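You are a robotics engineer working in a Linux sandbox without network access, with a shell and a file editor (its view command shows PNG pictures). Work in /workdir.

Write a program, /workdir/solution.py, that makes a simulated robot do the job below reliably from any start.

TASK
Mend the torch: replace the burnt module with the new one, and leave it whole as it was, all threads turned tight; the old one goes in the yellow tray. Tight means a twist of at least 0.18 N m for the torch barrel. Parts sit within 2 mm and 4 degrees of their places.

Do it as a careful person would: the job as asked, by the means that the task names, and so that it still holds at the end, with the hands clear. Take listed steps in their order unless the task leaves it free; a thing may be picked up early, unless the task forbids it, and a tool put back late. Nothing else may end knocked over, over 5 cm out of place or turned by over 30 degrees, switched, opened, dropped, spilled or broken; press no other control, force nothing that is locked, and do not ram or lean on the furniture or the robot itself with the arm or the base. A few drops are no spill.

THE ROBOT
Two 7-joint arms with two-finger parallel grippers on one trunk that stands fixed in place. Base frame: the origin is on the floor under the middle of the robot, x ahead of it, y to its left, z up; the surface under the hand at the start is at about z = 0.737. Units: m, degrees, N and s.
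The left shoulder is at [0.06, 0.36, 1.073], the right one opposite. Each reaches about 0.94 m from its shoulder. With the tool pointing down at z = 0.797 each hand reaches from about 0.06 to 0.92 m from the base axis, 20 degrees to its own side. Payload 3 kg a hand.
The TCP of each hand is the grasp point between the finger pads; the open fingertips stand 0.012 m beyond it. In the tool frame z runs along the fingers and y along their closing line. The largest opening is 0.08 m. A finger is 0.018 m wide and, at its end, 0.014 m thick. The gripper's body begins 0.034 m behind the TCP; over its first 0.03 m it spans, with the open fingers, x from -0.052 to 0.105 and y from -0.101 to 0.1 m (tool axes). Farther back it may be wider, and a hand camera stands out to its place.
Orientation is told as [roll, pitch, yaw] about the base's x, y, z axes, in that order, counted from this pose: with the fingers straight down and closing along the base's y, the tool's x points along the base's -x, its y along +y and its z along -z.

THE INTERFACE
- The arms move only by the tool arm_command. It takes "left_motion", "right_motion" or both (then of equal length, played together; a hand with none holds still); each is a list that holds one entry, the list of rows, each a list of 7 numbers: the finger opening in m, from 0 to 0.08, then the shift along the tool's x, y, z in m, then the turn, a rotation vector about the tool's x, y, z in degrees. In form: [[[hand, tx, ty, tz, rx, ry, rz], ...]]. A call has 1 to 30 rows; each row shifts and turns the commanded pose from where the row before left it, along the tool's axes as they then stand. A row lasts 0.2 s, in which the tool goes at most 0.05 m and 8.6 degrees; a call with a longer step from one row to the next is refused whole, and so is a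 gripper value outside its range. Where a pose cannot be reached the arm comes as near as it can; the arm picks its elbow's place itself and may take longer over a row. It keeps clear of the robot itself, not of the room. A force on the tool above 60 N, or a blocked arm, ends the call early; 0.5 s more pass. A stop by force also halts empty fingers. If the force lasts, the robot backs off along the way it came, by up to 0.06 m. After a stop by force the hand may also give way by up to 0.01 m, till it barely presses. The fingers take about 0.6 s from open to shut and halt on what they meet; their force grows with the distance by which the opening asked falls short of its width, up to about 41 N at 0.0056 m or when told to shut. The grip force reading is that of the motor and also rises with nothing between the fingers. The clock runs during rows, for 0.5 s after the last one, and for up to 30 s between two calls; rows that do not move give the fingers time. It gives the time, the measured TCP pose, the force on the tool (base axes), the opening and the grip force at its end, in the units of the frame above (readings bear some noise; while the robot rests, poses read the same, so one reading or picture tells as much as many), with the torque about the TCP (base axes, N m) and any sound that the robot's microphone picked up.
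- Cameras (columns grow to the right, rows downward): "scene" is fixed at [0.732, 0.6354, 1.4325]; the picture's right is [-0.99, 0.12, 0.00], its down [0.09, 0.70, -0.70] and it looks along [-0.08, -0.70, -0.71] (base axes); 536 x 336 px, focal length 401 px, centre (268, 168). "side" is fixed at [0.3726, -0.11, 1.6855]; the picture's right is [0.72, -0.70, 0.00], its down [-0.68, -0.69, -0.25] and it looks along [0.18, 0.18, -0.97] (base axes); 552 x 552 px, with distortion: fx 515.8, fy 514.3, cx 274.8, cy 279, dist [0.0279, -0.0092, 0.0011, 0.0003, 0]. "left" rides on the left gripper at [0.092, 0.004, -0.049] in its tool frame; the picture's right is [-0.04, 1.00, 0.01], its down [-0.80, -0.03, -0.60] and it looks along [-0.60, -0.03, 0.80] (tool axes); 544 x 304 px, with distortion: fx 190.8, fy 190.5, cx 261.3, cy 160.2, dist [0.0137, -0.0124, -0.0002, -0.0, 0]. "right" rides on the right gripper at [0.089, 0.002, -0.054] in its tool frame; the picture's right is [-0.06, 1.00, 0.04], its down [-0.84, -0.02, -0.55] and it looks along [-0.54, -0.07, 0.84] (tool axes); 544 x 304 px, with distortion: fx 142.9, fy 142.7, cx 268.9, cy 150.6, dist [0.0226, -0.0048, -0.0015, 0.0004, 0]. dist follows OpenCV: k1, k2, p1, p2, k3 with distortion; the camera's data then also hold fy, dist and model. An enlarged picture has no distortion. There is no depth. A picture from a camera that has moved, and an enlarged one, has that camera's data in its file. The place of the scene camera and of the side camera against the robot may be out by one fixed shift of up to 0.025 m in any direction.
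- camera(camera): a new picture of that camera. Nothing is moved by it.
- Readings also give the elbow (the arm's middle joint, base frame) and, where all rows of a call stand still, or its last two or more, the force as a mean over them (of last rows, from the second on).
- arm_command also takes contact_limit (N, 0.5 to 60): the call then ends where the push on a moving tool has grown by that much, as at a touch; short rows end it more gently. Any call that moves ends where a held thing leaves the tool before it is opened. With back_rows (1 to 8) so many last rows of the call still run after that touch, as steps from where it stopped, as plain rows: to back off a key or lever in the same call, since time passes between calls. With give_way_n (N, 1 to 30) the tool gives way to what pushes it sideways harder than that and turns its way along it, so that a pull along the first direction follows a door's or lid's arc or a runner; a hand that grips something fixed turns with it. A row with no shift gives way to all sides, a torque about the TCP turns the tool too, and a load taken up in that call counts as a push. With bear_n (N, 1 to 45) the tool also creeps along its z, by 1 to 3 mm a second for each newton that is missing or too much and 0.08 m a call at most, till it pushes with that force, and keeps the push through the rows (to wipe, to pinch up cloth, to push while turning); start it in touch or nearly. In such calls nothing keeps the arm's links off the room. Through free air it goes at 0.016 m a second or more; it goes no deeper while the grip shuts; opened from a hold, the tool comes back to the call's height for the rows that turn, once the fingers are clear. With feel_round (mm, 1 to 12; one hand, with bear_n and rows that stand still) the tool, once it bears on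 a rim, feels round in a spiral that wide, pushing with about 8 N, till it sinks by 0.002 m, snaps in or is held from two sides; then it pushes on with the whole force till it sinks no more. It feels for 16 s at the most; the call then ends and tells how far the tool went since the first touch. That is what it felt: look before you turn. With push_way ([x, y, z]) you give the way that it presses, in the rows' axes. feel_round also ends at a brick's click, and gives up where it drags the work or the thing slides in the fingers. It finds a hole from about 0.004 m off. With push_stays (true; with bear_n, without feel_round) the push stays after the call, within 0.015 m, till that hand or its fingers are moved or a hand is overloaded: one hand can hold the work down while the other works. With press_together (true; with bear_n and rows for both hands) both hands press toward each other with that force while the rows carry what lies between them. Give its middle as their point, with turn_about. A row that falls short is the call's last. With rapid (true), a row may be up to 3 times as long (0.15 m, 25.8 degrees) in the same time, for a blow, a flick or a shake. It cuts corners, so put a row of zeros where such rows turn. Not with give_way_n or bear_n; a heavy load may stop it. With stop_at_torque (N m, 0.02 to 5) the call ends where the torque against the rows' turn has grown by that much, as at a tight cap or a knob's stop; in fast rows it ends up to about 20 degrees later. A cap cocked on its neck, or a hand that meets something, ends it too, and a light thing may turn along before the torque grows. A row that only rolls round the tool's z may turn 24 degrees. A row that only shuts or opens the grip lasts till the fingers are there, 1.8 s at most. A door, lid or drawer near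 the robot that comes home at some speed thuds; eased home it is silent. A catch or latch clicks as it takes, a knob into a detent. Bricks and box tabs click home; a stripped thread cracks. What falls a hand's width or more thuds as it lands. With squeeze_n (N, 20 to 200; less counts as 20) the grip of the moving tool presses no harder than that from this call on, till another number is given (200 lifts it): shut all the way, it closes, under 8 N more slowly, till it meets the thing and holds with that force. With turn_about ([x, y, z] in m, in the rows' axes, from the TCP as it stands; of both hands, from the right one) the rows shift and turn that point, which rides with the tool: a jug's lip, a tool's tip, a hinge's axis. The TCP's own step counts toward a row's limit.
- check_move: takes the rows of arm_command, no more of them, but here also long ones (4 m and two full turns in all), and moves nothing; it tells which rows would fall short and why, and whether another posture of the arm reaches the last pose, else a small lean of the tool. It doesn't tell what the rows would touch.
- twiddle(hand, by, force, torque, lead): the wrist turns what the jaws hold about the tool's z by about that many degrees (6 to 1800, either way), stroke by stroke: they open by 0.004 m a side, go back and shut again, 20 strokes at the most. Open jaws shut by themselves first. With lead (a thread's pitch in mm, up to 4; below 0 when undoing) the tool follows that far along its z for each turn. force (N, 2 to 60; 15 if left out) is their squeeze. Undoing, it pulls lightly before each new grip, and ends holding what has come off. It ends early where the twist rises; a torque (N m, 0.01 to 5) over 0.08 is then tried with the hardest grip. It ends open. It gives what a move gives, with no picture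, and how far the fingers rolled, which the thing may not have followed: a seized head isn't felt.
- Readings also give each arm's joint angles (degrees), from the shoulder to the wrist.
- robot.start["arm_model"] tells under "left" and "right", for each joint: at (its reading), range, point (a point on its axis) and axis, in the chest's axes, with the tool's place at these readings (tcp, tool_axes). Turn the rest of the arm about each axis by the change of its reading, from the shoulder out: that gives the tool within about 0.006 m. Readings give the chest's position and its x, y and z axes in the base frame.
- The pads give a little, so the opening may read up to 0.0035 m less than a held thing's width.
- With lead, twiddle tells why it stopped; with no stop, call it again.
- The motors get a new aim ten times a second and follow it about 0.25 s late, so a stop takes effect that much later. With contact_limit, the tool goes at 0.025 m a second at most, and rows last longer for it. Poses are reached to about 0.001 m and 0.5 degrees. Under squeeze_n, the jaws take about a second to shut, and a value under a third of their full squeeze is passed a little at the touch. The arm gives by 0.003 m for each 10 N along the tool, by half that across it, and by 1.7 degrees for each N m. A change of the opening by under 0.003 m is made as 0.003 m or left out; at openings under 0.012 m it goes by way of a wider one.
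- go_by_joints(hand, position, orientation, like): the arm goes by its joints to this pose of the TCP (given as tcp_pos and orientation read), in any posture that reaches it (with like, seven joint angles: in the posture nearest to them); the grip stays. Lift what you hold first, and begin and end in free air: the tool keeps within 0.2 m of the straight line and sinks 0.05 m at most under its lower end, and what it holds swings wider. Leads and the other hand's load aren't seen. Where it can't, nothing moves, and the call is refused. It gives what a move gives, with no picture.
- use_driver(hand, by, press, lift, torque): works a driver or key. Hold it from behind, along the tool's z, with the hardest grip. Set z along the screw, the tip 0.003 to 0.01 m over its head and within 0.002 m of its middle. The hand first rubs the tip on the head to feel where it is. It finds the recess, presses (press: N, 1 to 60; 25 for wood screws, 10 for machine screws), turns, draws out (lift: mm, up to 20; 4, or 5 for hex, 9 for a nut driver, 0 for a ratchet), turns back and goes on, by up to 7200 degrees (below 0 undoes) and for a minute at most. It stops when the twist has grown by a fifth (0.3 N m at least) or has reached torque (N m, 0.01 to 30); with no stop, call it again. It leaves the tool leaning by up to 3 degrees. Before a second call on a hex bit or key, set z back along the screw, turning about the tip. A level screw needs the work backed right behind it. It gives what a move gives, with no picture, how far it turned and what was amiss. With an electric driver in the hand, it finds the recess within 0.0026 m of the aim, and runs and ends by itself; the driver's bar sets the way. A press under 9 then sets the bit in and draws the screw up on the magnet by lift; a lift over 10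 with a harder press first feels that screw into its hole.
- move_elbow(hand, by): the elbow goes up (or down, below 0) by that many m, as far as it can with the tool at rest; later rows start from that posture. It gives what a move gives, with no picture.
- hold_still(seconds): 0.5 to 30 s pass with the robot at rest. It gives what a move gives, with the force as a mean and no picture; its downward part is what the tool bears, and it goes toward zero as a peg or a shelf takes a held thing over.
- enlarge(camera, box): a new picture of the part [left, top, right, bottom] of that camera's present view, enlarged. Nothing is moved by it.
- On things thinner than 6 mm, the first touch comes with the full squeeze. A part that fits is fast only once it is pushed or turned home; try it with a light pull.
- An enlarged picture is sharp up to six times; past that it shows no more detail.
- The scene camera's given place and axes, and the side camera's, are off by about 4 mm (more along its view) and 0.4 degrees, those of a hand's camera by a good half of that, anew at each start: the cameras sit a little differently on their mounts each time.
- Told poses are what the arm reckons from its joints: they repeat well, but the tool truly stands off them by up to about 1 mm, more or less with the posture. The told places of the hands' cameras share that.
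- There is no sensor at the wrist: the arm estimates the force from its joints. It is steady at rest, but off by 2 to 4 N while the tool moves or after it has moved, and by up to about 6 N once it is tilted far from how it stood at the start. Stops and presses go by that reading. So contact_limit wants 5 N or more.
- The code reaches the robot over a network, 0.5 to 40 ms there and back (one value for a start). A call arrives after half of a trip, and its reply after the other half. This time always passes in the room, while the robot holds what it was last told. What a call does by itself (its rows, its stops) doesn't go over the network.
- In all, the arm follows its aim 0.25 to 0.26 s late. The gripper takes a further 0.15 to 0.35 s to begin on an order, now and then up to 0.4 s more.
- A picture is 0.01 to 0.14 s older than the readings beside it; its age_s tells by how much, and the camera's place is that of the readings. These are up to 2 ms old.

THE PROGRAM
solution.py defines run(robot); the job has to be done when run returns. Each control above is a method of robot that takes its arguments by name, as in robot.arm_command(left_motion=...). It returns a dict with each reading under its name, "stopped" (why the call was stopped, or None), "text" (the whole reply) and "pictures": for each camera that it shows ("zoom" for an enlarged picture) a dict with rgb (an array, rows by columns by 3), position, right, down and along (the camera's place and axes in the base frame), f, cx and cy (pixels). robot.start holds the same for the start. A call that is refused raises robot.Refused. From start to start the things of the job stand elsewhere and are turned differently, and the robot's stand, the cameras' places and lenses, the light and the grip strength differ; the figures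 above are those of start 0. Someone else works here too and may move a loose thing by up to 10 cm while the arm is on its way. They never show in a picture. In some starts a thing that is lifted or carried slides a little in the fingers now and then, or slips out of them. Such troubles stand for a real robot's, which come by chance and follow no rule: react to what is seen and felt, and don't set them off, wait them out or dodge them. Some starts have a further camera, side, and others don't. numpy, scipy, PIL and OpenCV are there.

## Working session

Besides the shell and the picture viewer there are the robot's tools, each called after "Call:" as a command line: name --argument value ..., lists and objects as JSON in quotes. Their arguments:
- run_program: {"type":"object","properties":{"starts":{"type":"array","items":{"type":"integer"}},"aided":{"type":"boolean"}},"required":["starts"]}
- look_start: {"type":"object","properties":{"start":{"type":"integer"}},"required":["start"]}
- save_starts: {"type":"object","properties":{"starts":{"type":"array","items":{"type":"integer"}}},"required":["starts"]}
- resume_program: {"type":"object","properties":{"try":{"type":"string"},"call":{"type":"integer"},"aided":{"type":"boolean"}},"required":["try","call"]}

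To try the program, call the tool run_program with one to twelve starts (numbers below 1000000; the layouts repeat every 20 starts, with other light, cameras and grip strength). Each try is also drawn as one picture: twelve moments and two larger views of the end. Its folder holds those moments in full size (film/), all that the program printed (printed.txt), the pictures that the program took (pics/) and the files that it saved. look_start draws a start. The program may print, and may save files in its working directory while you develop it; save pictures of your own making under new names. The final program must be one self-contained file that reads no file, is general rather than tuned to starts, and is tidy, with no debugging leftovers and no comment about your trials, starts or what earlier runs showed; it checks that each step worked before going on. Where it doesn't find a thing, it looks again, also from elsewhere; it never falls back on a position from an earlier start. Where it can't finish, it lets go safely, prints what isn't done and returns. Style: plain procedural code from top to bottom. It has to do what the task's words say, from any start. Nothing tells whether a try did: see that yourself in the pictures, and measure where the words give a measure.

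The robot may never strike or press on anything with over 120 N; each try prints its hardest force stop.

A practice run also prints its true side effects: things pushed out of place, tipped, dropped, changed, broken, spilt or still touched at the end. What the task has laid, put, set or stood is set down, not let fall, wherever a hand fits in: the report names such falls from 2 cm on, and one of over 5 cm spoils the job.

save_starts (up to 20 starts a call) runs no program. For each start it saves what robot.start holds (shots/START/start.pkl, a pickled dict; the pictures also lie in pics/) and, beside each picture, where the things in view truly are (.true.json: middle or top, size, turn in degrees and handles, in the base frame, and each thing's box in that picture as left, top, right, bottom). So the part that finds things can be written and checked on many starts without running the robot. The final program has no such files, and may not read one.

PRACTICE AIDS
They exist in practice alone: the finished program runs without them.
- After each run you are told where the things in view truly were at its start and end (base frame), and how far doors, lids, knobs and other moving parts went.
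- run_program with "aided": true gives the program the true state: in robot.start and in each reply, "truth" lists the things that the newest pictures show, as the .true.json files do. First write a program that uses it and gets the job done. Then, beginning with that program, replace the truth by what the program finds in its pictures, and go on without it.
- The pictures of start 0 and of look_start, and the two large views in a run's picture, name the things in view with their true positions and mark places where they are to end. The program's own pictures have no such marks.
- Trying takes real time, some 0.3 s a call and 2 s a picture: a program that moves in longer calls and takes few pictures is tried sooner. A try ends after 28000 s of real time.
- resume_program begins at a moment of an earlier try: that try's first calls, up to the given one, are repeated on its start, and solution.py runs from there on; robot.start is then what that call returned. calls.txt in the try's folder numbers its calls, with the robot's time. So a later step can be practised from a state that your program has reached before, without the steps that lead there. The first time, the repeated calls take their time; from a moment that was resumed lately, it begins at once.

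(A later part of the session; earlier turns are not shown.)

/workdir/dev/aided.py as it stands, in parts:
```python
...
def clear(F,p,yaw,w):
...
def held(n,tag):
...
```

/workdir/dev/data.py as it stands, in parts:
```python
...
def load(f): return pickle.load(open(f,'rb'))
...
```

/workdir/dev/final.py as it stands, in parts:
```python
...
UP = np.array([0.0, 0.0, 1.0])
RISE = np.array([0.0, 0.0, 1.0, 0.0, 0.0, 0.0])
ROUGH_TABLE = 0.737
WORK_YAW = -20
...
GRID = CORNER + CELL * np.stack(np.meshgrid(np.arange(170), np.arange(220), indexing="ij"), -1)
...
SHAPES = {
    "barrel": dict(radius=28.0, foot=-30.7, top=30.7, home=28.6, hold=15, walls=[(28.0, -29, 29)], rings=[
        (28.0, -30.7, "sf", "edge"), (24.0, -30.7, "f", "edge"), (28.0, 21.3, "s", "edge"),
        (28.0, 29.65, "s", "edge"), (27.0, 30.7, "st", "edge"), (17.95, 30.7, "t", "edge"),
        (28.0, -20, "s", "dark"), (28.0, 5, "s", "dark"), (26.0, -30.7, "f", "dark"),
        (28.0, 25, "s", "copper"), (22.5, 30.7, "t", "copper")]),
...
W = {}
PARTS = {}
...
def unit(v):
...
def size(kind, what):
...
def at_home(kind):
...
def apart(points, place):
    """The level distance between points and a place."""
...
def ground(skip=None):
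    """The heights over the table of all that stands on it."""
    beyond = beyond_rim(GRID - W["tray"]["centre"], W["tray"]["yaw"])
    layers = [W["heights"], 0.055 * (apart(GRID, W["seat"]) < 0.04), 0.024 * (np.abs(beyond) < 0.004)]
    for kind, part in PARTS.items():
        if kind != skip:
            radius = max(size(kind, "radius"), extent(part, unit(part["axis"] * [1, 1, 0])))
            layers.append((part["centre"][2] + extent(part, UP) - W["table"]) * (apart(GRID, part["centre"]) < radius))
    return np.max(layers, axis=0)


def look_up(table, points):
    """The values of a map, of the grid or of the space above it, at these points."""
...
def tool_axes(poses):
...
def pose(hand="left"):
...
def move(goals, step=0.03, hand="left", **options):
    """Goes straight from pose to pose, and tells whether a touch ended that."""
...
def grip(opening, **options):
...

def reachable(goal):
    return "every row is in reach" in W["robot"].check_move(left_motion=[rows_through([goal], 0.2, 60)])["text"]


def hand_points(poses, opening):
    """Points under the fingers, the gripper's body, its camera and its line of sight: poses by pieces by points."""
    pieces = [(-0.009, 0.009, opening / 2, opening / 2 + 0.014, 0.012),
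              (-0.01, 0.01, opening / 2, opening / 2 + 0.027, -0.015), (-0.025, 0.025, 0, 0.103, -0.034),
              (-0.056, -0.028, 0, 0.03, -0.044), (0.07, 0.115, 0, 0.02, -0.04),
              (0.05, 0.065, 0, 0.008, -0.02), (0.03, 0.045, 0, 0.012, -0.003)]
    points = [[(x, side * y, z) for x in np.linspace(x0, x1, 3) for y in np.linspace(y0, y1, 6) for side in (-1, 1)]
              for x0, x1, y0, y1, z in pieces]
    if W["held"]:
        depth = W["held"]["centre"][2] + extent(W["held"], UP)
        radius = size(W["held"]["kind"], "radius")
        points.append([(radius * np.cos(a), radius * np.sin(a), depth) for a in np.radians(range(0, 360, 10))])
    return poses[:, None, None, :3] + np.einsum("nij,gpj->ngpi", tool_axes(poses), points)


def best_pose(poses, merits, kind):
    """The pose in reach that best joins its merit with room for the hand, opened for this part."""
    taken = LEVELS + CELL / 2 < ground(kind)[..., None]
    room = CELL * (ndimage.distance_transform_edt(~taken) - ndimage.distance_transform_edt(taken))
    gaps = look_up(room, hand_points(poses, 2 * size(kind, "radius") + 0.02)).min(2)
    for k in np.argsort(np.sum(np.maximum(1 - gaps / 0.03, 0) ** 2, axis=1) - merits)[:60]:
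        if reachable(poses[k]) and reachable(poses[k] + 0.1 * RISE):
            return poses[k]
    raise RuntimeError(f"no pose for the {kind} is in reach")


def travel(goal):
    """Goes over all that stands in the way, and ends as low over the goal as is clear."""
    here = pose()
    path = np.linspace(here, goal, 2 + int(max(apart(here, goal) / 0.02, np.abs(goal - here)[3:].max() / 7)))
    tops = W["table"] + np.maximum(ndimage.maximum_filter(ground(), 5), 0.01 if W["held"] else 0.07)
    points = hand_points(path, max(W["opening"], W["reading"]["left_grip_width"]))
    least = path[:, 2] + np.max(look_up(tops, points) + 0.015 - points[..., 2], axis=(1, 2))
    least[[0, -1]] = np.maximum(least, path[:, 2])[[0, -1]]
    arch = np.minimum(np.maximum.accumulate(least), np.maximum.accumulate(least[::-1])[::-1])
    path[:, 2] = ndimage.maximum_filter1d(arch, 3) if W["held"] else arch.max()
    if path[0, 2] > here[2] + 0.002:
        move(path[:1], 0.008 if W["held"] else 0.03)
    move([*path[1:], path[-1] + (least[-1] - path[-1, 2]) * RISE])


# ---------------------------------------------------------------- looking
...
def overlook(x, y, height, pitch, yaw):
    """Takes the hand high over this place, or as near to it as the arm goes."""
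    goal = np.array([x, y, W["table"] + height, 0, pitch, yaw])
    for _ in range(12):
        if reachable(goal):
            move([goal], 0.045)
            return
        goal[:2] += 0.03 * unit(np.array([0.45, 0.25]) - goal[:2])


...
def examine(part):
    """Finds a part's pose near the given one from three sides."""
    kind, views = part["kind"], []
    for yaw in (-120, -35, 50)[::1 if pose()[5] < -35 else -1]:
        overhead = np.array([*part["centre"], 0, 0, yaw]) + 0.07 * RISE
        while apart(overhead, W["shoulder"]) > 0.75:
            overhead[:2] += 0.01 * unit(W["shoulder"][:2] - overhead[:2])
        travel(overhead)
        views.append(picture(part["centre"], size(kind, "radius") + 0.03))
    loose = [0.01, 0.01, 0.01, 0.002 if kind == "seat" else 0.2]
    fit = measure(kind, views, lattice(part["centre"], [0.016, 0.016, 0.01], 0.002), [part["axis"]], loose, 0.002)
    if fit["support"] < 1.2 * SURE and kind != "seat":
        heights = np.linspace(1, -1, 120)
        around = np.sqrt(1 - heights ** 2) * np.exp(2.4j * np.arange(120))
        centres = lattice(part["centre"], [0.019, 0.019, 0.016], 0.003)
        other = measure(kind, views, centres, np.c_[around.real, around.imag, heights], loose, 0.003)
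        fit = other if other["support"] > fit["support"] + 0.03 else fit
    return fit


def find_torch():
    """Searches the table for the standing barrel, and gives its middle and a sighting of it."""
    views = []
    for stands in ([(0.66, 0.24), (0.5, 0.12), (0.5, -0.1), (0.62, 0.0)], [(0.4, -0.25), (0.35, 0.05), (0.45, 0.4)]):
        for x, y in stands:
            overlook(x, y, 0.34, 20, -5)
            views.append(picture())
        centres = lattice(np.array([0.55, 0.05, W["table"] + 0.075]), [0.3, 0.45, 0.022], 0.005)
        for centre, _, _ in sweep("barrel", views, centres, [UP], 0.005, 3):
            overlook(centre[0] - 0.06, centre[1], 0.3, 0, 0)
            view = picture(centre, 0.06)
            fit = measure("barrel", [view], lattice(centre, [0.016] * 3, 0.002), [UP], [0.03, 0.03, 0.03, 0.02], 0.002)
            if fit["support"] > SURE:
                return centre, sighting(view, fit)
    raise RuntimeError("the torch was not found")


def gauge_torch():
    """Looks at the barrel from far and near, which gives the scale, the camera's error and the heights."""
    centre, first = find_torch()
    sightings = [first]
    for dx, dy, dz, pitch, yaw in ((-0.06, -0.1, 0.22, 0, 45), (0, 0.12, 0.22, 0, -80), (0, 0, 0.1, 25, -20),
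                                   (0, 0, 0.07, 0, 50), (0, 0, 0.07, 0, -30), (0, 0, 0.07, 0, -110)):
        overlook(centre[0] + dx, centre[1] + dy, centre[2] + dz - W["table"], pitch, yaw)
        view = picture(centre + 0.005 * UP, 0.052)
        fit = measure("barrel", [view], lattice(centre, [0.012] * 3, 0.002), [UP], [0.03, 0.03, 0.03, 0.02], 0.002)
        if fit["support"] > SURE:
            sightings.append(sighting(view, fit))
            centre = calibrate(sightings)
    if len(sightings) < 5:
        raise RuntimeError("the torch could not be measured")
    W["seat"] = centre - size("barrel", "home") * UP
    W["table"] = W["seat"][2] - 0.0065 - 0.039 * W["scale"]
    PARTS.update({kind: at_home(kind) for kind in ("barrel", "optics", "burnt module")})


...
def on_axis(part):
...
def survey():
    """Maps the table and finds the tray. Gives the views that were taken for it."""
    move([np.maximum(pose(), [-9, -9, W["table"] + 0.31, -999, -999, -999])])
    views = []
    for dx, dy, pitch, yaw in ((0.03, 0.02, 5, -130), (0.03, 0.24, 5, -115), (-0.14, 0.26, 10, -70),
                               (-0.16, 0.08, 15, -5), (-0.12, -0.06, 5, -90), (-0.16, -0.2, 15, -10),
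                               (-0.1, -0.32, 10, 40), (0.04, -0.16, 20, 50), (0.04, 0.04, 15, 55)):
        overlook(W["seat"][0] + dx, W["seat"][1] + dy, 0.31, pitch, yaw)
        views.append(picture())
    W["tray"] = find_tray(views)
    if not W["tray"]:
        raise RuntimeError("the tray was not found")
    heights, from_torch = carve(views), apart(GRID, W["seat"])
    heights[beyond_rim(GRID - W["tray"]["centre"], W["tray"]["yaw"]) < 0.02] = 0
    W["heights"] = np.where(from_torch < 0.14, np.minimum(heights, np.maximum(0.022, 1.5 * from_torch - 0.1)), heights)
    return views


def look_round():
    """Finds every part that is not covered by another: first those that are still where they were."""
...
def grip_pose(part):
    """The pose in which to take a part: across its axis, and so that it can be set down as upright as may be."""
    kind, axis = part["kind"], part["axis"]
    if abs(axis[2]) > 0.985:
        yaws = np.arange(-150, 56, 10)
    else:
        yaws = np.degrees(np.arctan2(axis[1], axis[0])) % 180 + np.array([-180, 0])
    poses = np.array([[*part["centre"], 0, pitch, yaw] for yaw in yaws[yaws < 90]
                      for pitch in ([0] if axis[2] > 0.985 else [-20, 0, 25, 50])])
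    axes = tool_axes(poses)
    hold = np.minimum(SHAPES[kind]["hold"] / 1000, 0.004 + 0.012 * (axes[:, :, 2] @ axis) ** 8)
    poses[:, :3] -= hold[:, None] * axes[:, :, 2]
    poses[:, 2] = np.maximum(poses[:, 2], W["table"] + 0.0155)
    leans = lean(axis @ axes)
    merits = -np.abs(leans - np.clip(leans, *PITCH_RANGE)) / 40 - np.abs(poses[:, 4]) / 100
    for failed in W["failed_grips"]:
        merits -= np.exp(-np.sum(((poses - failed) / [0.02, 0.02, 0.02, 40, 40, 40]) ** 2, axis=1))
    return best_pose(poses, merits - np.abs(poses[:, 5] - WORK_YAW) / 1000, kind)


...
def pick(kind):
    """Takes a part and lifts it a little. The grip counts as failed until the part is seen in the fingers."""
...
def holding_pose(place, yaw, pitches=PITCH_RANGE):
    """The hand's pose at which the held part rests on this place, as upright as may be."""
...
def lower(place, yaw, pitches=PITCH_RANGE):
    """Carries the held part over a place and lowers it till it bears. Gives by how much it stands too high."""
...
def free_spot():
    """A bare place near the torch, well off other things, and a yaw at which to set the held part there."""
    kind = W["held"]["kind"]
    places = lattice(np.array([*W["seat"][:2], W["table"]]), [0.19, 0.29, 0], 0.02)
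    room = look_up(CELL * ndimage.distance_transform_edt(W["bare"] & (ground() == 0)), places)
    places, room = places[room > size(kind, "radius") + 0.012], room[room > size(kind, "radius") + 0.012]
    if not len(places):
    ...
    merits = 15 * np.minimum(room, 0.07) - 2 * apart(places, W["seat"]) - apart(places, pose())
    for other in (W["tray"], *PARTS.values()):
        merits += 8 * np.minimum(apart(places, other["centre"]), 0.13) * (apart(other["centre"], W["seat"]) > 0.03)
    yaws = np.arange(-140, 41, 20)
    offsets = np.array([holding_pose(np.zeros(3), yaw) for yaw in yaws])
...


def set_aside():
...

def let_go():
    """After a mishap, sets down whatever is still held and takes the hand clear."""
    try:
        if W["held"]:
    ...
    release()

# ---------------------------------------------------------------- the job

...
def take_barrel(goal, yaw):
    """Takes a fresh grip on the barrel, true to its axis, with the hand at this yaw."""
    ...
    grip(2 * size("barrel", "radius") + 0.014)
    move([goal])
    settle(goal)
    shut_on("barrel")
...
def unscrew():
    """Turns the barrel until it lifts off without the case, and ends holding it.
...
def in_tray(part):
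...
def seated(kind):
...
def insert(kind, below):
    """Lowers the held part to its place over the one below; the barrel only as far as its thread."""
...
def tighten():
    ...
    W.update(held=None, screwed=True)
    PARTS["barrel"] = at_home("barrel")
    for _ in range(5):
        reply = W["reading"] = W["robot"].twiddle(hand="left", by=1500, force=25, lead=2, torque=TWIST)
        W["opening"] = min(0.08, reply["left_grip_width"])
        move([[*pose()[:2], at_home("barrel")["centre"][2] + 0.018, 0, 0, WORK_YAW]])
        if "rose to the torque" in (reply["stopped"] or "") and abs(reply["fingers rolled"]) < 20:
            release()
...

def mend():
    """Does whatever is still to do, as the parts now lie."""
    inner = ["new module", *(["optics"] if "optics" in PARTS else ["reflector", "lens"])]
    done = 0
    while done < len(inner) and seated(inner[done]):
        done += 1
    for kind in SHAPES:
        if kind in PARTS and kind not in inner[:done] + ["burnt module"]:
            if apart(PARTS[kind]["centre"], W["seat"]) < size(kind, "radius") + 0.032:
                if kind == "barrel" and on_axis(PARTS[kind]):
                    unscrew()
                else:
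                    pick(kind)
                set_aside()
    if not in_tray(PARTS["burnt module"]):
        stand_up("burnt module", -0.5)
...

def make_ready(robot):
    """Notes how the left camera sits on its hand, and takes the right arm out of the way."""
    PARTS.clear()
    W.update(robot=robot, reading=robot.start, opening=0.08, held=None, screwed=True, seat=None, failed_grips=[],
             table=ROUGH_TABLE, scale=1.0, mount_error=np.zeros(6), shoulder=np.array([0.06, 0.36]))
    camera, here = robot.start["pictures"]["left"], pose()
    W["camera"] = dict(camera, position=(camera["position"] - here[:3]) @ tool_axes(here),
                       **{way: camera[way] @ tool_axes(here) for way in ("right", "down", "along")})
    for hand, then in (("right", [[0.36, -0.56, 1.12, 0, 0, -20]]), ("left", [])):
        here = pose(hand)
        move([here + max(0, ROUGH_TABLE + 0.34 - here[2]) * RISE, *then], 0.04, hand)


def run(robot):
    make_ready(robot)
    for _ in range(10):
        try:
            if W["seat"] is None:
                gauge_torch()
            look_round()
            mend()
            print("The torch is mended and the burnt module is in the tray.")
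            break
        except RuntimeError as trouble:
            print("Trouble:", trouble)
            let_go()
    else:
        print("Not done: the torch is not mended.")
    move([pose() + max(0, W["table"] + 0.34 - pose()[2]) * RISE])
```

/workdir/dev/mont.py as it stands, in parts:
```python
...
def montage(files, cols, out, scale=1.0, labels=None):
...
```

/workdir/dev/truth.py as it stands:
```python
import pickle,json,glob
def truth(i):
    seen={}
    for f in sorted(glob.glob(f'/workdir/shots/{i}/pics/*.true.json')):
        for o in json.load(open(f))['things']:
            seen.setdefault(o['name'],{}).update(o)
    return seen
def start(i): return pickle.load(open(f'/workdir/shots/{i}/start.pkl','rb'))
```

```bash
cd /workdir && sed -n 58,95p runs/026_start19/log.txt | cut -c1-230
```

```text
 202  259.3 p047 lower high -2.0 F [0.2, 0.2, 2.5] 
 213  278.0 p050 measure v3 a1 burnt module sup 0.76 at [364.3 60.3 16.4] tilt 0.1 | err [0.3 0.3 0.8] true tilt 0 
 220  290.9 p053 measure v3 a1 seat sup 0.55 at [505.0 113.0 43.1] tilt 0.0 home [-0.2 -0.4 -2.3] | err [-0.0 -0.0 16.5] true tilt 0 
 222  290.9 p053 best_pose new module [563.0 101.0 23.0] [0.0 0.0 -10.0] unreach 0 
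 224  294.3 p054 measure v1 a1 new module sup 0.71 at [562.7 101.1 13.2] tilt 0.7 | err [-0.3 0.1 1.6] true tilt 0 
 226  298.1 p055 measure v1 a1 new module sup 0.05 at [575.8 90.1 13.1] tilt 0.7 | err [12.8 -10.9 1.6] true tilt 0 
 230  302.7 p055 shut_on new module dw -1.2 
 231  304.1 p055 STOP stopped in row 5 (left hand): the held thing left the tool; the commanded p [0.563, 0.1008, 0.7876] [0.0, -0.1, -10.0] [-1.4, -0.4, 2.3]
 231  304.1 p055 PRINT Trouble: stopped in row 5 (left hand): the held thing left the tool; the commanded pose is now the measured one
 262  330.8 p064 find_tray {'centre': array([0.365, 0.06 ]), 'yaw': -6, 'support': np.float64(0.5734557322079418)} true [[0.365, 0.063, 0.759], -97.0] 
 268  342.2 p067 measure v3 a1 barrel sup 0.04 at [488.4 -24.4 23.4] tilt 0.4 | err [67.4 11.6 -4.2] true tilt 0 
 268  342.2 p067 measure v3 a120 barrel sup 0.05 at [486.7 -28.9 37.5] tilt 21.1 | err [65.7 7.1 10.0] true tilt 0 
 275  356.0 p070 measure v3 a1 optics sup 0.74 at [444.4 253.4 13.6] tilt 0.8 | err [0.4 -0.6 2.0] true tilt 0 
 283  370.1 p073 measure v3 a1 burnt module sup 0.72 at [364.4 60.2 16.8] tilt 0.3 | err [0.4 0.2 1.2] true tilt 0 
 283  370.1 p073 sweep barrel 9834x1 [503.0 -25.0 31.0]:0.92 [503.0 -37.0 31.0]:0.54 [515.0 -25.0 31.0]:0.51 [395.0 95.0 31.0]:0.39 
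 290  381.5 p076 measure v3 a1 barrel sup 0.01 at [485.9 -18.0 39.4] tilt 1.6 | err [64.9 18.0 11.9] true tilt 0 
 290  381.5 p076 measure v3 a120 barrel sup 0.04 at [485.9 -7.3 41.8] tilt 122.5 | err [64.9 28.7 14.2] true tilt 0 
 299  395.0 p079 measure v3 a1 barrel sup 0.16 at [383.0 88.5 29.9] tilt 0.4 | err [-38.0 124.5 2.4] true tilt 0 
 299  395.0 p079 measure v3 a120 barrel sup 0.20 at [377.1 85.6 18.3] tilt 85.0 | err [-43.9 121.6 -9.3] true tilt 0 
 299  395.0 p079 sweep barrel 9735x16 [519.0 143.0 28.0]:0.61 [503.0 143.0 28.0]:0.59 [495.0 79.0 28.0]:0.57 [511.0 79.0 28.0]:0.56 (4s)
 305  410.2 p082 measure v3 a1 barrel sup 0.21 at [507.0 132.1 17.6] tilt 89.7 | err [86.0 168.1 -10.0] true tilt 0 
 305  410.2 p082 measure v3 a120 barrel sup 0.23 at [513.4 124.9 13.0] tilt 153.5 | err [92.4 160.9 -14.5] true tilt 0 
 311  419.1 p085 measure v3 a1 barrel sup 0.20 at [503.0 127.1 31.7] tilt 89.9 | err [82.0 163.1 4.1] true tilt 0 
 311  419.1 p085 measure v3 a120 barrel sup 0.22 at [503.5 125.6 28.2] tilt 129.9 | err [82.5 161.6 0.7] true tilt 0 
 317  428.6 p088 measure v3 a1 barrel sup 0.18 at [500.3 87.3 17.3] tilt 88.8 | err [79.3 123.3 -10.2] true tilt 0 
 317  428.6 p088 measure v3 a120 barrel sup 0.25 at [507.6 97.7 15.4] tilt 151.5 | err [86.6 133.7 -12.1] true tilt 0 
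 323  437.5 p091 measure v3 a1 barrel sup 0.14 at [506.8 89.5 18.5] tilt 90.1 | err [85.8 125.5 -9.1] true tilt 0 
 323  437.5 p091 measure v3 a120 barrel sup 0.23 at [504.9 98.0 13.2] tilt 152.7 | err [83.9 134.0 -14.4] true tilt 0 
 323  437.5 p091 sweep barrel 26667x17 [513.0 113.0 51.0]:0.69 [513.0 101.0 51.0]:0.65 [517.0 125.0 51.0]:0.64 [513.0 105.0 63.0]:0.63 (4s)
 330  451.7 p094 measure v3 a1 barrel sup 0.13 at [520.3 120.9 54.3] tilt 89.0 | err [99.3 156.9 26.7] true tilt 0 
 330  451.7 p094 measure v3 a120 barrel sup 0.27 at [500.9 113.1 45.8] tilt 131.8 home [-4.0 0.2 -25.8] | err [79.9 149.1 18.3] true tilt 0 
 330  451.7 p094 PRINT Trouble: the barrel was not found
 360  479.5 p103 find_tray {'centre': array([0.365, 0.06 ]), 'yaw': -6, 'support': np.float64(0.5719127788785723)} true [[0.365, 0.063, 0.759], -97.0] 
 366  489.4 p106 measure v3 a1 optics sup 0.68 at [444.3 253.7 13.7] tilt 0.5 | err [0.3 -0.3 2.2] true tilt 0 
 374  504.9 p109 measure v3 a1 burnt module sup 0.81 at [364.5 60.5 16.4] tilt 0.4 | err [0.5 0.5 0.9] true tilt 0 
 374  504.9 p109 sweep barrel 9854x1 [423.0 -37.0 31.0]:0.92 [415.0 -29.0 31.0]:0.53 [415.0 -45.0 31.0]:0.51 [427.0 -25.0 31.0]:0.47 
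 381  515.6 p112 measure v3 a1 barrel sup 0.78 at [421.2 -36.6 29.4] tilt 0.2 | err [0.2 -0.6 1.8] true tilt 0 
 381  515.6 p112 sweep new module 24913x1 [562.0 93.0 14.0]:0.89 [557.0 88.0 14.0]:0.26 [345.0 113.0 14.0]:0.20 [562.0 100.0 14.0]:0.19 
```

```bash
cd /workdir
python3 -c "
import sys; sys.path.insert(0,'dev')
from truth import start
for i in (0,7,25):
    s=start(i); m=s['arm_model']['left']; print([k for k in s if k not in('pictures',)] if i==0 else '')
    print(type(m), m.keys() if hasattr(m,'keys') else '', str(m)[:700]); print(s['chest position'], s['chest axes'])
"; cat dev/showmap.py; ls runs/025_start19/*.pkl | grep map; ls runs/025_start39/*.pkl | grep map; ls runs/026_start32/*.pkl | grep map;  ls runs/026_start37/*.pkl | grep map
```

```text
['stopped', 'text', 'clock', 'left_tcp_pos', 'left_orientation', 'left_wrist_force', 'left_moment', 'left_grip_width', 'left_finger_force', 'left_joint angles', 'left_elbow', 'right_tcp_pos', 'right_orientation', 'right_wrist_force', 'right_moment', 'right_grip_width', 'right_finger_force', 'right_joint angles', 'right_elbow', 'chest position', 'chest axes', 'arm_model']
<class 'dict'> dict_keys(['at', 'range', 'point', 'axis', 'slides', 'tcp', 'tool_axes']) {'at': [1.3, 3.16, 0.08, 125.66, -0.03, 51.13, 1.37], 'range': [[-164.0, 164.0], [-99.0, 99.0], [-164.0, 164.0], [6.0, 174.0], [-164.0, 164.0], [-33.0, 179.0], [-209.0, 119.0]], 'point': [[0.06, 0.36, 0.0], [0.06, 0.36, 0.0], [0.0774, 0.3596, 0.3155], [0.1598, 0.3576, 0.311], [0.5106, 0.3491, 0.1345], [0.5106, 0.3491, 0.1345], [0.5986, 0.347, 0.0276]], 'axis': [[0.0, 0.0, -1.0], [0.0227, 0.9997, 0.0], [-0.0551, 0.0013, -0.9985], [0.0242, 0.9997, -0.0001], [-0.7789, 0.0189, 0.6269], [0.0245, 0.9997, 0.0003], [-0.0008, -0.0003, 1.0]], 'slides': [False, False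, False, False, False, False, False], 'tcp': [0.5987, 0.347, -0.0724], 'tool_axes': [[-1.0, 0.0005, -0.0008], [0.0005, 1.0, 0.0003], [0.00
[-0.0001, 0.0, 1.073] [[1.0, -0.0003, 0.0], [0.0003, 1.0, 0.0], [0.0, 0.0, 1.0]]

<class 'dict'> dict_keys(['at', 'range', 'point', 'axis', 'slides', 'tcp', 'tool_axes']) {'at': [5.48, -5.52, 3.91, 130.27, 0.48, 55.27, 9.14], 'range': [[-164.0, 164.0], [-99.0, 99.0], [-164.0, 164.0], [6.0, 174.0], [-164.0, 164.0], [-33.0, 179.0], [-209.0, 119.0]], 'point': [[0.06, 0.36, 0.0], [0.06, 0.36, 0.0], [0.0298, 0.3629, 0.3145], [0.1108, 0.3495, 0.3224], [0.4686, 0.2914, 0.1713], [0.4686, 0.2914, 0.1713], [0.5554, 0.2775, 0.0642]], 'axis': [[0.0, 0.0, -1.0], [0.0956, 0.9954, 0.0], [0.0957, -0.0092, -0.9954], [0.1629, 0.9866, 0.0065], [-0.8111, 0.1301, 0.5702], [0.1581, 0.9874, -0.0004], [0.0007, 0.0002, 1.0]], 'slides': [False, False, False, False, False, False, False], 'tcp': [0.5553, 0.2775, -0.0358], 'tool_axes': [[-1.0, -0.0007, 0.0007], [-0.0007, 1.0, -0.0002], [
[0.0003, -0.0, 1.073] [[1.0, 0.0001, 0.0], [-0.0001, 1.0, 0.0], [0.0, 0.0, 1.0]]

<class 'dict'> dict_keys(['at', 'range', 'point', 'axis', 'slides', 'tcp', 'tool_axes']) {'at': [-8.44, -30.45, -1.38, 143.32, -0.76, 67.11, -9.38], 'range': [[-164.0, 164.0], [-99.0, 99.0], [-164.0, 164.0], [6.0, 174.0], [-164.0, 164.0], [-33.0, 179.0], [-209.0, 119.0]], 'point': [[0.06, 0.36, 0.0], [0.06, 0.36, 0.0], [-0.0984, 0.3365, 0.2724], [-0.0284, 0.3489, 0.3142], [0.3522, 0.4125, 0.2409], [0.3522, 0.4125, 0.2409], [0.4391, 0.4268, 0.134]], 'axis': [[0.0, 0.0, -1.0], [-0.1467, 0.9892, 0.0], [0.5013, 0.0744, -0.8621], [-0.1672, 0.9859, -0.0122], [-0.9092, -0.1494, 0.3887], [-0.1621, 0.9868, 0.0], [-0.0002, 0.0, 1.0]], 'slides': [False, False, False, False, False, False, False], 'tcp': [0.4391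, 0.4268, 0.034], 'tool_axes': [[-1.0, 0.0008, -0.0002], [0.0008, 1.0, 0.0], [0.0
[0.0001, 0.0002, 1.0731] [[1.0, 0.0, 0.0], [0.0, 1.0, 0.0], [0.0, 0.0, 1.0]]
import sys,glob,pickle,numpy as np,cv2
sys.path.insert(0,'/workdir/dev'); from mont import montage
ims=[];lab=[]
for d in sys.argv[2:]:
    f=d if d.endswith('pkl') else sorted(glob.glob(d+'/map*.pkl'))[0]; m=pickle.load(open(f,'rb')); H=m['ground']; z=2.4
    im=cv2.applyColorMap(np.uint8(np.clip(H/.28,0,1)**.6*255),cv2.COLORMAP_TURBO); im[(H==0)&m['bare']]=(200,200,200); im=cv2.resize(im,None,fx=z,fy=z,interpolation=0)
    for n,o in m['truth'].items():
        if any(k in n for k in('tumbler','jar','tin','cup','flask','new module','barrel')) and 'size' in o:
            p=(np.array(o['centre'][:2])-[.1,-.5])/.005*z; cv2.circle(im,(int(p[1]),int(p[0])),int(o['size'][0]/.01*z),(255,0,255),1); cv2.putText(im,n[:7],(int(p[1])-20,int(p[0])-18),0,.4,(255,0,255))
    ims.append(im[30:380,40:]); lab.append(d.split('start')[-1])
montage(ims,int(sys.argv[1]),'/workdir/dev/m.png',1,lab)
runs/025_start19/map026.pkl
runs/025_start19/map076.pkl
runs/025_start19/map101.pkl
runs/025_start19/map126.pkl
runs/025_start19/map152.pkl
runs/025_start19/map177.pkl
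runs/025_start19/map202.pkl
runs/025_start19/map227.pkl
runs/025_start19/map252.pkl
runs/025_start19/map277.pkl
runs/025_start39/map026.pkl
runs/025_start39/map075.pkl
runs/025_start39/map101.pkl
runs/025_start39/map126.pkl
runs/025_start39/map152.pkl
runs/025_start39/map177.pkl
runs/025_start39/map202.pkl
runs/025_start39/map227.pkl
runs/025_start39/map252.pkl
runs/025_start39/map277.pkl
runs/026_start32/map026.pkl
runs/026_start32/map102.pkl
runs/026_start32/map127.pkl
runs/026_start32/map155.pkl
runs/026_start32/map206.pkl
runs/026_start32/map234.pkl
runs/026_start32/map271.pkl
runs/026_start32/map330.pkl
runs/026_start32/map389.pkl
runs/026_start32/map448.pkl
runs/026_start37/map026.pkl
runs/026_start37/map051.pkl
runs/026_start37/map104.pkl
runs/026_start37/map123.pkl
runs/026_start37/map142.pkl
```

```bash
cd /workdir && cp dev/final.py dev/final_v2.py && cat > /tmp/ed.py <<'E'
p='/workdir/dev/final.py'; s=open(p).read()
def rep(a,b,n=1):
    global s
    assert s.count(a)==n,(s.count(a),a)
    s=s.replace(a,b)
# posture
rep('''def reachable(goal):''','''def rise(height, hand="left"):
    """Takes the hand straight up to this height over the table, if it is lower."""
    move([pose(hand) + max(0, W["table"] + height - pose(hand)[2]) * RISE], hand=hand)


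def right_elbow_up():
    pass


def reachable(goal):''')
rep('''def right_elbow_up():
    pass
''','''def lift_elbow():
    """Brings the elbow back up if it has swung out to a side."""
    aside = unit(np.cross(pose()[:3] - W["shoulder"], UP))
    if abs((W["reading"]["left_elbow"] - W["shoulder"]) @ aside) > 0.12:
        W["reading"] = W["robot"].move_elbow(hand="left", by=0.3)
''')
rep('''    move([*path[1:], path[-1] + (least[-1] - path[-1, 2]) * RISE])
''','''    move([*path[1:], path[-1] + (least[-1] - path[-1, 2]) * RISE])
    lift_elbow()
''')
rep('''            move([goal], 0.045)
            return
''','''            move([goal], 0.045)
            return lift_elbow()
''')
rep('for yaw in (-120, -35, 50)[::1 if pose()[5] < -35 else -1]:','for yaw in (-145, -60, 25)[::1 if pose()[5] < -60 else -1]:')
rep('(0, 0, 0.07, 0, 50), (0, 0, 0.07, 0, -30), (0, 0, 0.07, 0, -110)','(0, 0, 0.07, 0, 35), (0, 0, 0.07, 0, -45), (0, 0, 0.07, 0, -125)')
rep('''    move([np.maximum(pose(), [-9, -9, W["table"] + 0.31, -999, -999, -999])])
''','''    rise(0.31)
''')
# map while looking round
rep('''    W["heights"] = np.where(from_torch < 0.14, np.minimum(heights, np.maximum(0.022, 1.5 * from_torch - 0.1)), heights)
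''','''    W["heights"] = np.where(from_torch < 0.14, np.minimum(heights, 0.12), heights)
''')
rep('''    for kind, part in PARTS.items():
        W["heights"][(apart(GRID, part["centre"]) < size(kind, "radius") + 0.025) & (apart(GRID, W["seat"]) > 0.075)] = 0
''','''    from_torch = apart(GRID, W["seat"])
    W["heights"] = np.minimum(W["heights"], np.where(from_torch < 0.14, np.maximum(0.022, 1.5 * from_torch - 0.1), 1))
    for kind, part in PARTS.items():
        W["heights"][(apart(GRID, part["centre"]) < size(kind, "radius") + 0.025) & (from_torch > 0.075)] = 0
''')
# grip choice
rep('''    for k in np.argsort(np.sum(np.maximum(1 - gaps / 0.03, 0) ** 2, axis=1) - merits)[:60]:''',
'''    crowding = np.exp(-gaps / 0.008)
    for k in np.argsort(0.3 * np.minimum(crowding[:, :2], 1).sum(1) + 3 * crowding[:, 2:].sum(1) - merits)[:60]:''')
rep('''    """Points under the fingers, the gripper's body, its camera and its line of sight: poses by pieces by points."""
    pieces = [(-0.009, 0.009, opening / 2, opening / 2 + 0.014, 0.012),
              (-0.01, 0.01, opening / 2, opening / 2 + 0.027, -0.015), (-0.025, 0.025, 0, 0.103, -0.034),
              (-0.056, -0.028, 0, 0.03, -0.044), (0.07, 0.115, 0, 0.02, -0.04),
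              (0.05, 0.065, 0, 0.008, -0.02), (0.03, 0.045, 0, 0.012, -0.003)]
''','''    """Points under the pieces of the hand, as poses by pieces by points.

    The first two pieces are the camera's line of sight, then come fingers, body, camera and what is held."""
    pieces = [(0.05, 0.065, 0, 0.008, -0.02), (0.03, 0.045, 0, 0.012, -0.003),
              (-0.009, 0.009, opening / 2, opening / 2 + 0.014, 0.012),
              (-0.01, 0.01, opening / 2, opening / 2 + 0.027, -0.015),
              (-0.025, 0.025, 0, 0.103, -0.034), (-0.056, -0.028, 0, 0.03, -0.044), (0.07, 0.115, 0, 0.02, -0.04)]
''')
rep('yaws = np.arange(-150, 56, 10)','yaws = np.arange(-195, 36, 5)')
rep('''        yaws = np.degrees(np.arctan2(axis[1], axis[0])) % 180 + np.array([-180, 0])
    poses = np.array([[*part["centre"], 0, pitch, yaw] for yaw in yaws[yaws < 90]''',
'''        yaws = np.degrees(np.arctan2(axis[1], axis[0])) % 180 + np.array([-360, -180, 0])
    poses = np.array([[*part["centre"], 0, pitch, yaw] for yaw in yaws[(yaws > -215) & (yaws < 70)]''')
# order of clearing
rep('''    for kind in SHAPES:
        if kind in PARTS and kind not in inner[:done] + ["burnt module"]:
            if apart(PARTS[kind]["centre"], W["seat"]) < size(kind, "radius") + 0.032:
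                if kind == "barrel" and on_axis(PARTS[kind]):
                    unscrew()
                else:
                    pick(kind)
                set_aside()
''','''    if on_axis(PARTS["barrel"]):
        unscrew()
        set_aside()
    for kind in sorted(["barrel", *inner[done:]], key=lambda name: -PARTS[name]["centre"][2]):
        if apart(PARTS[kind]["centre"], W["seat"]) < 3.2 * size(kind, "radius"):
            pick(kind)
            set_aside()
''')
rep('''    PARTS["barrel"] = at_home("barrel")
    for _ in range(5):
''','''    PARTS["barrel"] = at_home("barrel")
    goal = np.array([*PARTS["barrel"]["centre"], 0, 0, WORK_YAW]) + 0.018 * RISE
    take_barrel(goal + 0.004 * RISE, WORK_YAW)
    for _ in range(5):
''')
rep('''        move([[*pose()[:2], at_home("barrel")["centre"][2] + 0.018, 0, 0, WORK_YAW]])
''','''        move([goal])
''')
a=s.index('def let_go():'); b=s.index('# ---------------------------------------------------------------- the job')
s=s[:a]+'''def set_down_anyhow():
    """Sets down what may still be in the fingers, however it sits there."""
    if W["held"]:
        grip(0)
        if W["reading"]["left_grip_width"] > 0.005:
            travel(holding_pose(*free_spot()))
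            move([pose() - (pose()[2] - W["table"] - 0.01) * RISE], 0.003, contact_limit=6)


def attempt(step, *arguments):
    """Runs a step, and tells whether it went through."""
    try:
        step(*arguments)
    except (RuntimeError, W["robot"].Refused) as trouble:
        print("Trouble:", trouble)
        return False
    return True


'''+s[b:]
a=s.index('def make_ready(robot):')
s=s[:a]+'''def make_ready(robot):
    """Notes where the left shoulder is, and how the left camera sits on its hand."""
    start = robot.start
    PARTS.clear()
    W.update(robot=robot, reading=start, opening=0.08, held=None, screwed=True, seat=None, tray=None,
             failed_grips=[], table=ROUGH_TABLE, scale=1.0, mount_error=np.zeros(6),
             shoulder=np.add(start["chest position"], start["arm_model"]["left"]["point"][0]))
    camera, here = start["pictures"]["left"], pose()
    W["camera"] = dict(camera, position=(camera["position"] - here[:3]) @ tool_axes(here),
                       **{way: camera[way] @ tool_axes(here) for way in ("right", "down", "along")})


def park_right_arm():
    rise(0.34, "right")
    move([[0.36, -0.56, 1.12, 0, 0, -20]], 0.04, "right")


def look_and_mend():
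    if W["seat"] is None:
        gauge_torch()
    look_round()
    mend()


def run(robot):
    make_ready(robot)
    attempt(park_right_arm)
    for _ in range(10):
        if attempt(look_and_mend):
            print("The torch is mended and the burnt module is in the tray.")
            break
        attempt(set_down_anyhow)
        attempt(release)
    else:
        report_undone()
    attempt(rise, 0.34)
'''
rep('''def make_ready(robot):''','''def report_undone():
    print("Not done: the torch is not closed tight over the new module.")
    for kind in inner_parts():
        if kind not in PARTS or not seated(kind):
            print(f"Not done: the {kind} was not seen in its place.")
    if not (W["tray"] and "burnt module" in PARTS and in_tray(PARTS["burnt module"])):
        print("Not done: the burnt module was not seen in the tray.")


def make_ready(robot):''')
rep('''def mend():
    """Does whatever is still to do, as the parts now lie."""
    inner = ["new module", *(["optics"] if "optics" in PARTS else ["reflector", "lens"])]
    done = 0
''','''def inner_parts():
    return ["new module", *(["optics"] if "optics" in PARTS else ["reflector", "lens"])]


def mend():
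    """Does whatever is still to do, as the parts now lie."""
    inner, done = inner_parts(), 0
''')
rep('''    """Searches the table for the standing barrel, and gives its middle and a sighting of it."""
''','''    """Searches the table for the standing barrel, and gives its middle and a sighting of it."""
    rise(0.34)
''')
rep('''    for other in (W["tray"], *PARTS.values()):
        merits += 8''','''    merits -= 10 * np.maximum(np.abs(apart(places, W["shoulder"]) - 0.56) - 0.17, 0)
    for other in (W["tray"], *PARTS.values()):
        merits += 8''')
rep('yaws = np.arange(-140, 41, 20)','yaws = np.arange(-160, 21, 20)')
open(p,'w').write(s)
E
python3 /tmp/ed.py && cat > dev/t_grip.py <<'E'
import sys,pickle,glob,numpy as np
sys.path.insert(0,'/workdir/dev'); import final as F
F.reachable=lambda g:True
for f,kind in [('025_start19/map026','new module'),('025_start19/map076','new module'),('025_start39/map026','new module'),('025_start39/map075','new module'),('026_start19/map026','new module'),('026_start19/map115','new module'),('026_start32/map102','reflector')]:
    d=f.split('/')[0]; n=int(f[-3:])
    try: m=pickle.load(open(f'/workdir/runs/{f}.pkl','rb'))
    except FileNotFoundError: print(f,sorted(glob.glob(f'/workdir/runs/{d}/map*'))[:3]); continue
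    z=pickle.load(open(f'/workdir/runs/{d}/p{n:03d}.pkl','rb'))
    F.W.update(z['W'],heights=m['heights'],bare=m['bare'],failed_grips=[],held=None); F.PARTS.clear(); F.PARTS.update({k:v for k,v in m['parts'].items() if not F.on_axis(v) or k==kind})
    T=m['truth']; out=[]
    for i in range(4):
        g=F.grip_pose(F.PARTS[kind]); F.W['failed_grips'].append(g); out.append(g[4:].round().tolist())
    print(f,out,{k:(T[k].get('centre'),T[k].get('yaw'),T[k].get('size')) for k in T if 'block' in k},T['new module']['centre'])
E
python3 dev/t_grip.py
```

```text
025_start19/map026 [[0.0, -10.0], [0.0, -10.0], [0.0, -10.0], [0.0, -10.0]] {} [0.563, 0.101, 0.761]
025_start19/map076 [[0.0, -5.0], [0.0, -5.0], [0.0, -5.0], [0.0, -5.0]] {} [0.563, 0.101, 0.761]
025_start39/map026 [[0.0, -5.0], [0.0, -5.0], [0.0, -5.0], [0.0, -5.0]] {} [0.563, 0.101, 0.761]
025_start39/map075 [[0.0, -5.0], [0.0, -5.0], [0.0, -5.0], [0.0, -5.0]] {} [0.563, 0.101, 0.761]
026_start19/map026 [[0.0, -10.0], [0.0, -10.0], [0.0, -10.0], [0.0, -10.0]] {} [0.563, 0.101, 0.761]
026_start19/map115 [[0.0, -5.0], [0.0, -5.0], [0.0, -5.0], [0.0, -5.0]] {} [0.563, 0.092, 0.761]
026_start32/map102 [[50.0, -166.0], [50.0, -166.0], [50.0, -166.0], [50.0, -166.0]] {} [0.445, 0.006, 0.787]
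```

```bash
cd /workdir && cat > dev/t_grip2.py <<'E'
import sys,pickle,glob,numpy as np,cv2
sys.path.insert(0,'/workdir/dev'); import final as F
from scipy import ndimage
from mont import montage
F.reachable=lambda g:True
ims=[];lab=[]
for f,kind in [('025_start19/map026','new module'),('025_start39/map026','new module'),('026_start32/map102','reflector')]:
    d=f.split('/')[0]; n=int(f[-3:])
    m=pickle.load(open(f'/workdir/runs/{f}.pkl','rb')); z=pickle.load(open(f'/workdir/runs/{d}/p{n:03d}.pkl','rb'))
    F.W.update(z['W'],heights=m['heights'],bare=m['bare'],failed_grips=[],held=None); F.PARTS.clear(); F.PARTS.update({k:v for k,v in m['parts'].items() if not F.on_axis(v) or k==kind})
    def bp(poses,merits,kind):
        taken = F.LEVELS + F.CELL / 2 < F.ground(kind)[..., None]
        room = F.CELL * (ndimage.distance_transform_edt(~taken) - ndimage.distance_transform_edt(taken))
        gaps = F.look_up(room, F.hand_points(poses, 2 * F.size(kind, "radius") + 0.02)).min(2)
        for p,g,mm in list(zip(poses,gaps,merits)):
            if len(poses)<20 or abs((p[5]+5+90)%180-90)<=15: print(p[4:].round(),(g*1000).round().astype(int),round(mm,2))
    F.best_pose=bp; print(f, m['truth']['torch case'].get('yaw')); F.grip_pose(F.PARTS[kind])
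    H=F.ground(kind); c=((F.W['seat'][:2]-F.CORNER)/F.CELL).round().astype(int)
    im=cv2.applyColorMap(np.uint8(np.clip(H/.1,0,1)*255),cv2.COLORMAP_TURBO); im[H==0]=200; im=cv2.resize(im,None,fx=7,fy=7,interpolation=0)
    p=((F.PARTS[kind]['centre'][:2]-F.CORNER)/F.CELL+.5)*7; cv2.circle(im,(int(p[1]),int(p[0])),int(F.size(kind,'radius')/F.CELL*7),(255,0,255),1)
    ims.append(im[(c[0]-28)*7:(c[0]+28)*7,(c[1]-28)*7:(c[1]+28)*7]); lab.append(f)
montage(ims,3,'/workdir/dev/m.png',1,lab)
E
python3 dev/t_grip2.py
```

```text
025_start19/map026 -95.0
[   0. -195.] [ 12  19  -9  16   6  16 -40] -0.18
[   0. -190.] [ 12  18  -8  17   6  16 -39] -0.17
[   0. -185.] [ 12  17  -9  15   6  16 -39] -0.16
[   0. -180.] [ 12  17 -10  13   6  16 -39] -0.16
[   0. -175.] [ 14  16 -10  11   6  16 -40] -0.16
[   0. -170.] [ 16  15 -10   8   6  16 -38] -0.15
[  0. -20.] [-13 -27 -10  14   6  19  12] -0.0
[  0. -15.] [-13 -26  -9  16   6  20  12] -0.0
[  0. -10.] [-13 -26  -8  17   6  21  12] -0.01
[ 0. -5.] [-13 -26  -9  15   6  21  12] -0.02
[0. 0.] [-13 -27 -10  13   6  21  12] -0.02
[0. 5.] [-13 -27 -10  11   6  18  12] -0.02
[ 0. 10.] [-13 -27 -10   8   6  16  12] -0.03
025_start39/map026 -95.0
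[   0. -195.] [  8  18 -10  16   5  15 -45] -0.18
[   0. -190.] [  7  19 -10  17   5  15 -49] -0.17
[   0. -185.] [  7  19  -9  15   5  15 -49] -0.16
[   0. -180.] [  7  20 -10  13   5  15 -48] -0.16
[   0. -175.] [  7  19 -11  10   5  15 -48] -0.16
[   0. -170.] [  7  18 -11   8   5  15 -49] -0.15
[  0. -20.] [-14 -26 -11  13   5  10  11] -0.0
[  0. -15.] [-14 -26 -10  16   5  10  11] -0.0
[  0. -10.] [-14 -26 -10  17   5   9  11] -0.01
[ 0. -5.] [-14 -26  -9  15   5   9  11] -0.02
[0. 0.] [-14 -27 -10  13   5  11  11] -0.02
[0. 5.] [-14 -27 -11  10   5  14  11] -0.02
[ 0. 10.] [-14 -26 -11   8   5  13  11] -0.03
026_start32/map102 -90.0
[ -20. -166.] [ 21  20 -22 -21  -3   8 -25] -2.61
[   0. -166.] [ 35  19 -22 -20  -2   7  14] -1.91
[  25. -166.] [ 27  16 -25 -18  -5  19  44] -1.53
[  50. -166.] [ 26  13 -23 -17   1  29  42] -1.16
[-20.  14.] [ 40  24 -24 -18  -3  20  56] -0.75
[ 0. 14.] [ 36  24 -22 -20  -2  15  45] -1.05
[25. 14.] [ 29  20 -23 -20  -5  23  24] -1.92
[50. 14.] [ 27  15 -23 -19   5  12  17] -2.8
```

View /workdir/dev/m.png

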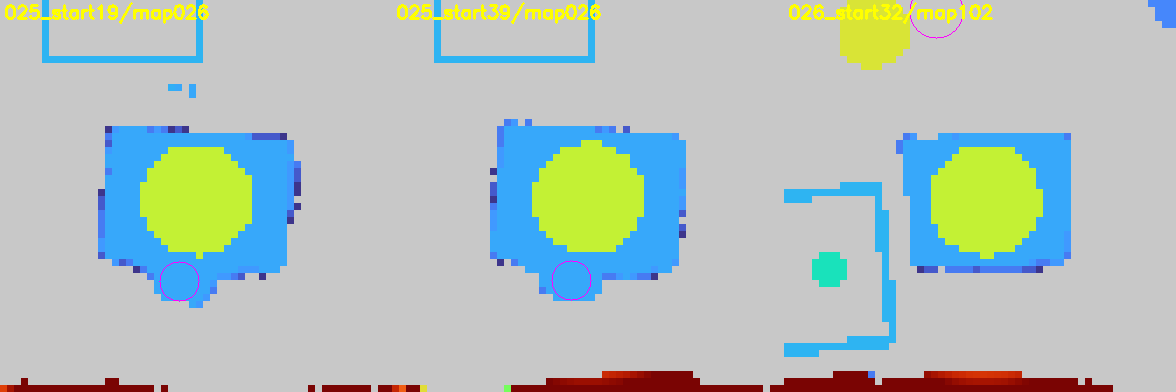

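```bash
cd /workdir && for r in 025_start19 025_start39 026_start19; do echo $r; grep -A3 "best_pose new module" runs/$r/log.txt | grep "best_pose\|STOP" | cut -c1-200 | sed 's/stopped in row.*\] \[\(.*\)\] \[/ORI \1 F [/' | head -12; done; grep -m1 -B1 -A3 "did not get round" runs/025_start19/log.txt | cut -c1-200; sed -n 222,228p runs/025_start19/calls.txt | cut -c1-250; python3 -c "
import sys; sys.path.insert(0,'dev')
from truth import truth
for i in (19,0): print({k:v for k,v in truth(i).items() if 'case' in k or 'block' in k or 'hold' in k or 'stand' in k}, list(truth(i)))"
```

```text
025_start19
 216  288.3 p053 best_pose new module [563.0 101.0 22.0] [0.0 0.0 -10.0] unreach 0 
 287  386.4 p079 best_pose new module [564.0 101.0 22.0] [0.0 0.0 -150.0] unreach 0 
 358  490.9 p104 best_pose new module [563.0 101.0 22.0] [0.0 0.0 30.0] unreach 0 
 430  597.8 p129 best_pose new module [564.0 101.0 23.0] [0.0 0.0 -10.0] unreach 0 
 502  698.2 p155 best_pose new module [564.0 101.0 23.0] [0.0 0.0 -150.0] unreach 0 
 574  801.6 p180 best_pose new module [564.0 101.0 22.0] [0.0 0.0 -100.0] unreach 0 
 646  905.9 p205 best_pose new module [564.0 101.0 22.0] [0.0 0.0 30.0] unreach 0 
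 719 1013.9 p230 best_pose new module [563.0 101.0 22.0] [0.0 0.0 -150.0] unreach 0 
 792 1119.5 p255 best_pose new module [564.0 101.0 22.0] [0.0 0.0 -40.0] unreach 0 
 864 1225.0 p280 best_pose new module [564.0 101.0 22.0] [0.0 0.0 -90.0] unreach 0 
025_start39
 219  279.1 p053 best_pose new module [563.0 101.0 21.0] [0.0 0.0 30.0] unreach 0 
 290  379.4 p078 best_pose new module [563.0 101.0 21.0] [0.0 0.0 -10.0] unreach 0 
 361  476.9 p104 best_pose new module [562.0 101.0 22.0] [0.0 0.0 30.0] unreach 0 
 433  580.5 p129 best_pose new module [563.0 101.0 21.0] [0.0 0.0 -10.0] unreach 0 
 504  677.4 p155 best_pose new module [562.0 101.0 21.0] [0.0 0.0 -110.0] unreach 0 
 575  772.4 p180 best_pose new module [562.0 101.0 22.0] [0.0 0.0 -20.0] unreach 0 
 646  873.1 p205 best_pose new module [562.0 101.0 21.0] [0.0 0.0 -150.0] unreach 0 
 717  968.7 p230 best_pose new module [562.0 101.0 21.0] [0.0 0.0 30.0] unreach 0 
 789 1073.3 p255 best_pose new module [562.0 101.0 22.0] [0.0 0.0 -80.0] unreach 0 
 860 1170.7 p280 best_pose new module [562.0 101.0 21.0] [0.0 0.0 40.0] unreach 0 
026_start19
 222  290.9 p053 best_pose new module [563.0 101.0 23.0] [0.0 0.0 -10.0] unreach 0 
 396  536.7 p118 best_pose new module [563.0 92.0 22.0] [0.0 0.0 30.0] unreach 0 
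 400  550.8 p119 STOP ORI 0.1, 0.1, 30.2 F [-0.3, -1.3, 2.5]
 467  636.0 p143 best_pose new module [563.0 92.0 23.0] [0.0 0.0 30.0] unreach 0 
 471  649.3 p144 STOP ORI 0.4, 0.0, 30.0 F [0.6, 0.0, 1.8]
 538  733.1 p168 best_pose new module [563.0 92.0 23.0] [0.0 0.0 -150.0] unreach 0 
 543  748.0 p169 STOP ORI 0.2, 0.0, -149.7 F [0.3, 0.5, 2.9]
 610  828.9 p193 best_pose new module [563.0 92.0 23.0] [0.0 0.0 -30.0] unreach 0 
 615  845.4 p194 STOP ORI -0.4, 0.0, -30.1 F [-0.4, 0.4, 3.5]
 682  927.1 p218 best_pose new module [563.0 92.0 23.0] [0.0 0.0 -90.0] unreach 0 
 687  941.4 p219 STOP ORI 0.1, 0.0, -89.9 F [-0.6, -1.3, 2.3]
 754 1022.3 p243 best_pose new module [563.0 92.0 23.0] [0.0 0.0 -150.0] unreach 0 
 290  390.5 p080 measure v1 a1 new module sup 0.81 at [563.4 101.1 13.1] tilt 0.3 | err [0.4 0.1 1.4] true tilt 0 
 292  401.6 p080 PRINT Trouble: the fingers did not get round the new module
 322  425.8 p089 find_tray {'centre': array([0.365, 0.06 ]), 'yaw': 0, 'support': np.float64(0.5935494399170942)} true [[0.364, 0.063, 0.759], -97.0] 
 322  425.8 p089 sweep barrel 10199x1 [503.0 -25.0 31.0]:0.91 [503.0 -37.0 31.0]:0.56 [515.0 -25.0 31.0]:0.52 [395.0 95.0 31.0]:0.39 
 328  438.8 p092 measure v3 a1 barrel sup 0.76 at [504.9 -26.8 29.0] tilt 0.0 | err [-0.1 0.2 1.3] true tilt 0 
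222 298.3 s arm_command
223 300.6 s arm_command
224 300.7 s check_move
225 304.4 s arm_command
226 304.5 s enlarge
227 304.5 s check_move
228 306.1 s arm_command
{} ['new module', 'torch reflector', 'torch lens', 'torch barrel', 'yellow tray', 'wire', 'tumbler', 'thick yellow wire', 'red lock peg', 'thick grey wire']
{} ['new module', 'torch reflector', 'torch lens', 'torch barrel', 'yellow tray', 'tumbler', 'wire', 'red lock peg', 'tea jar', 'thick yellow wire', 'thick grey wire']
```

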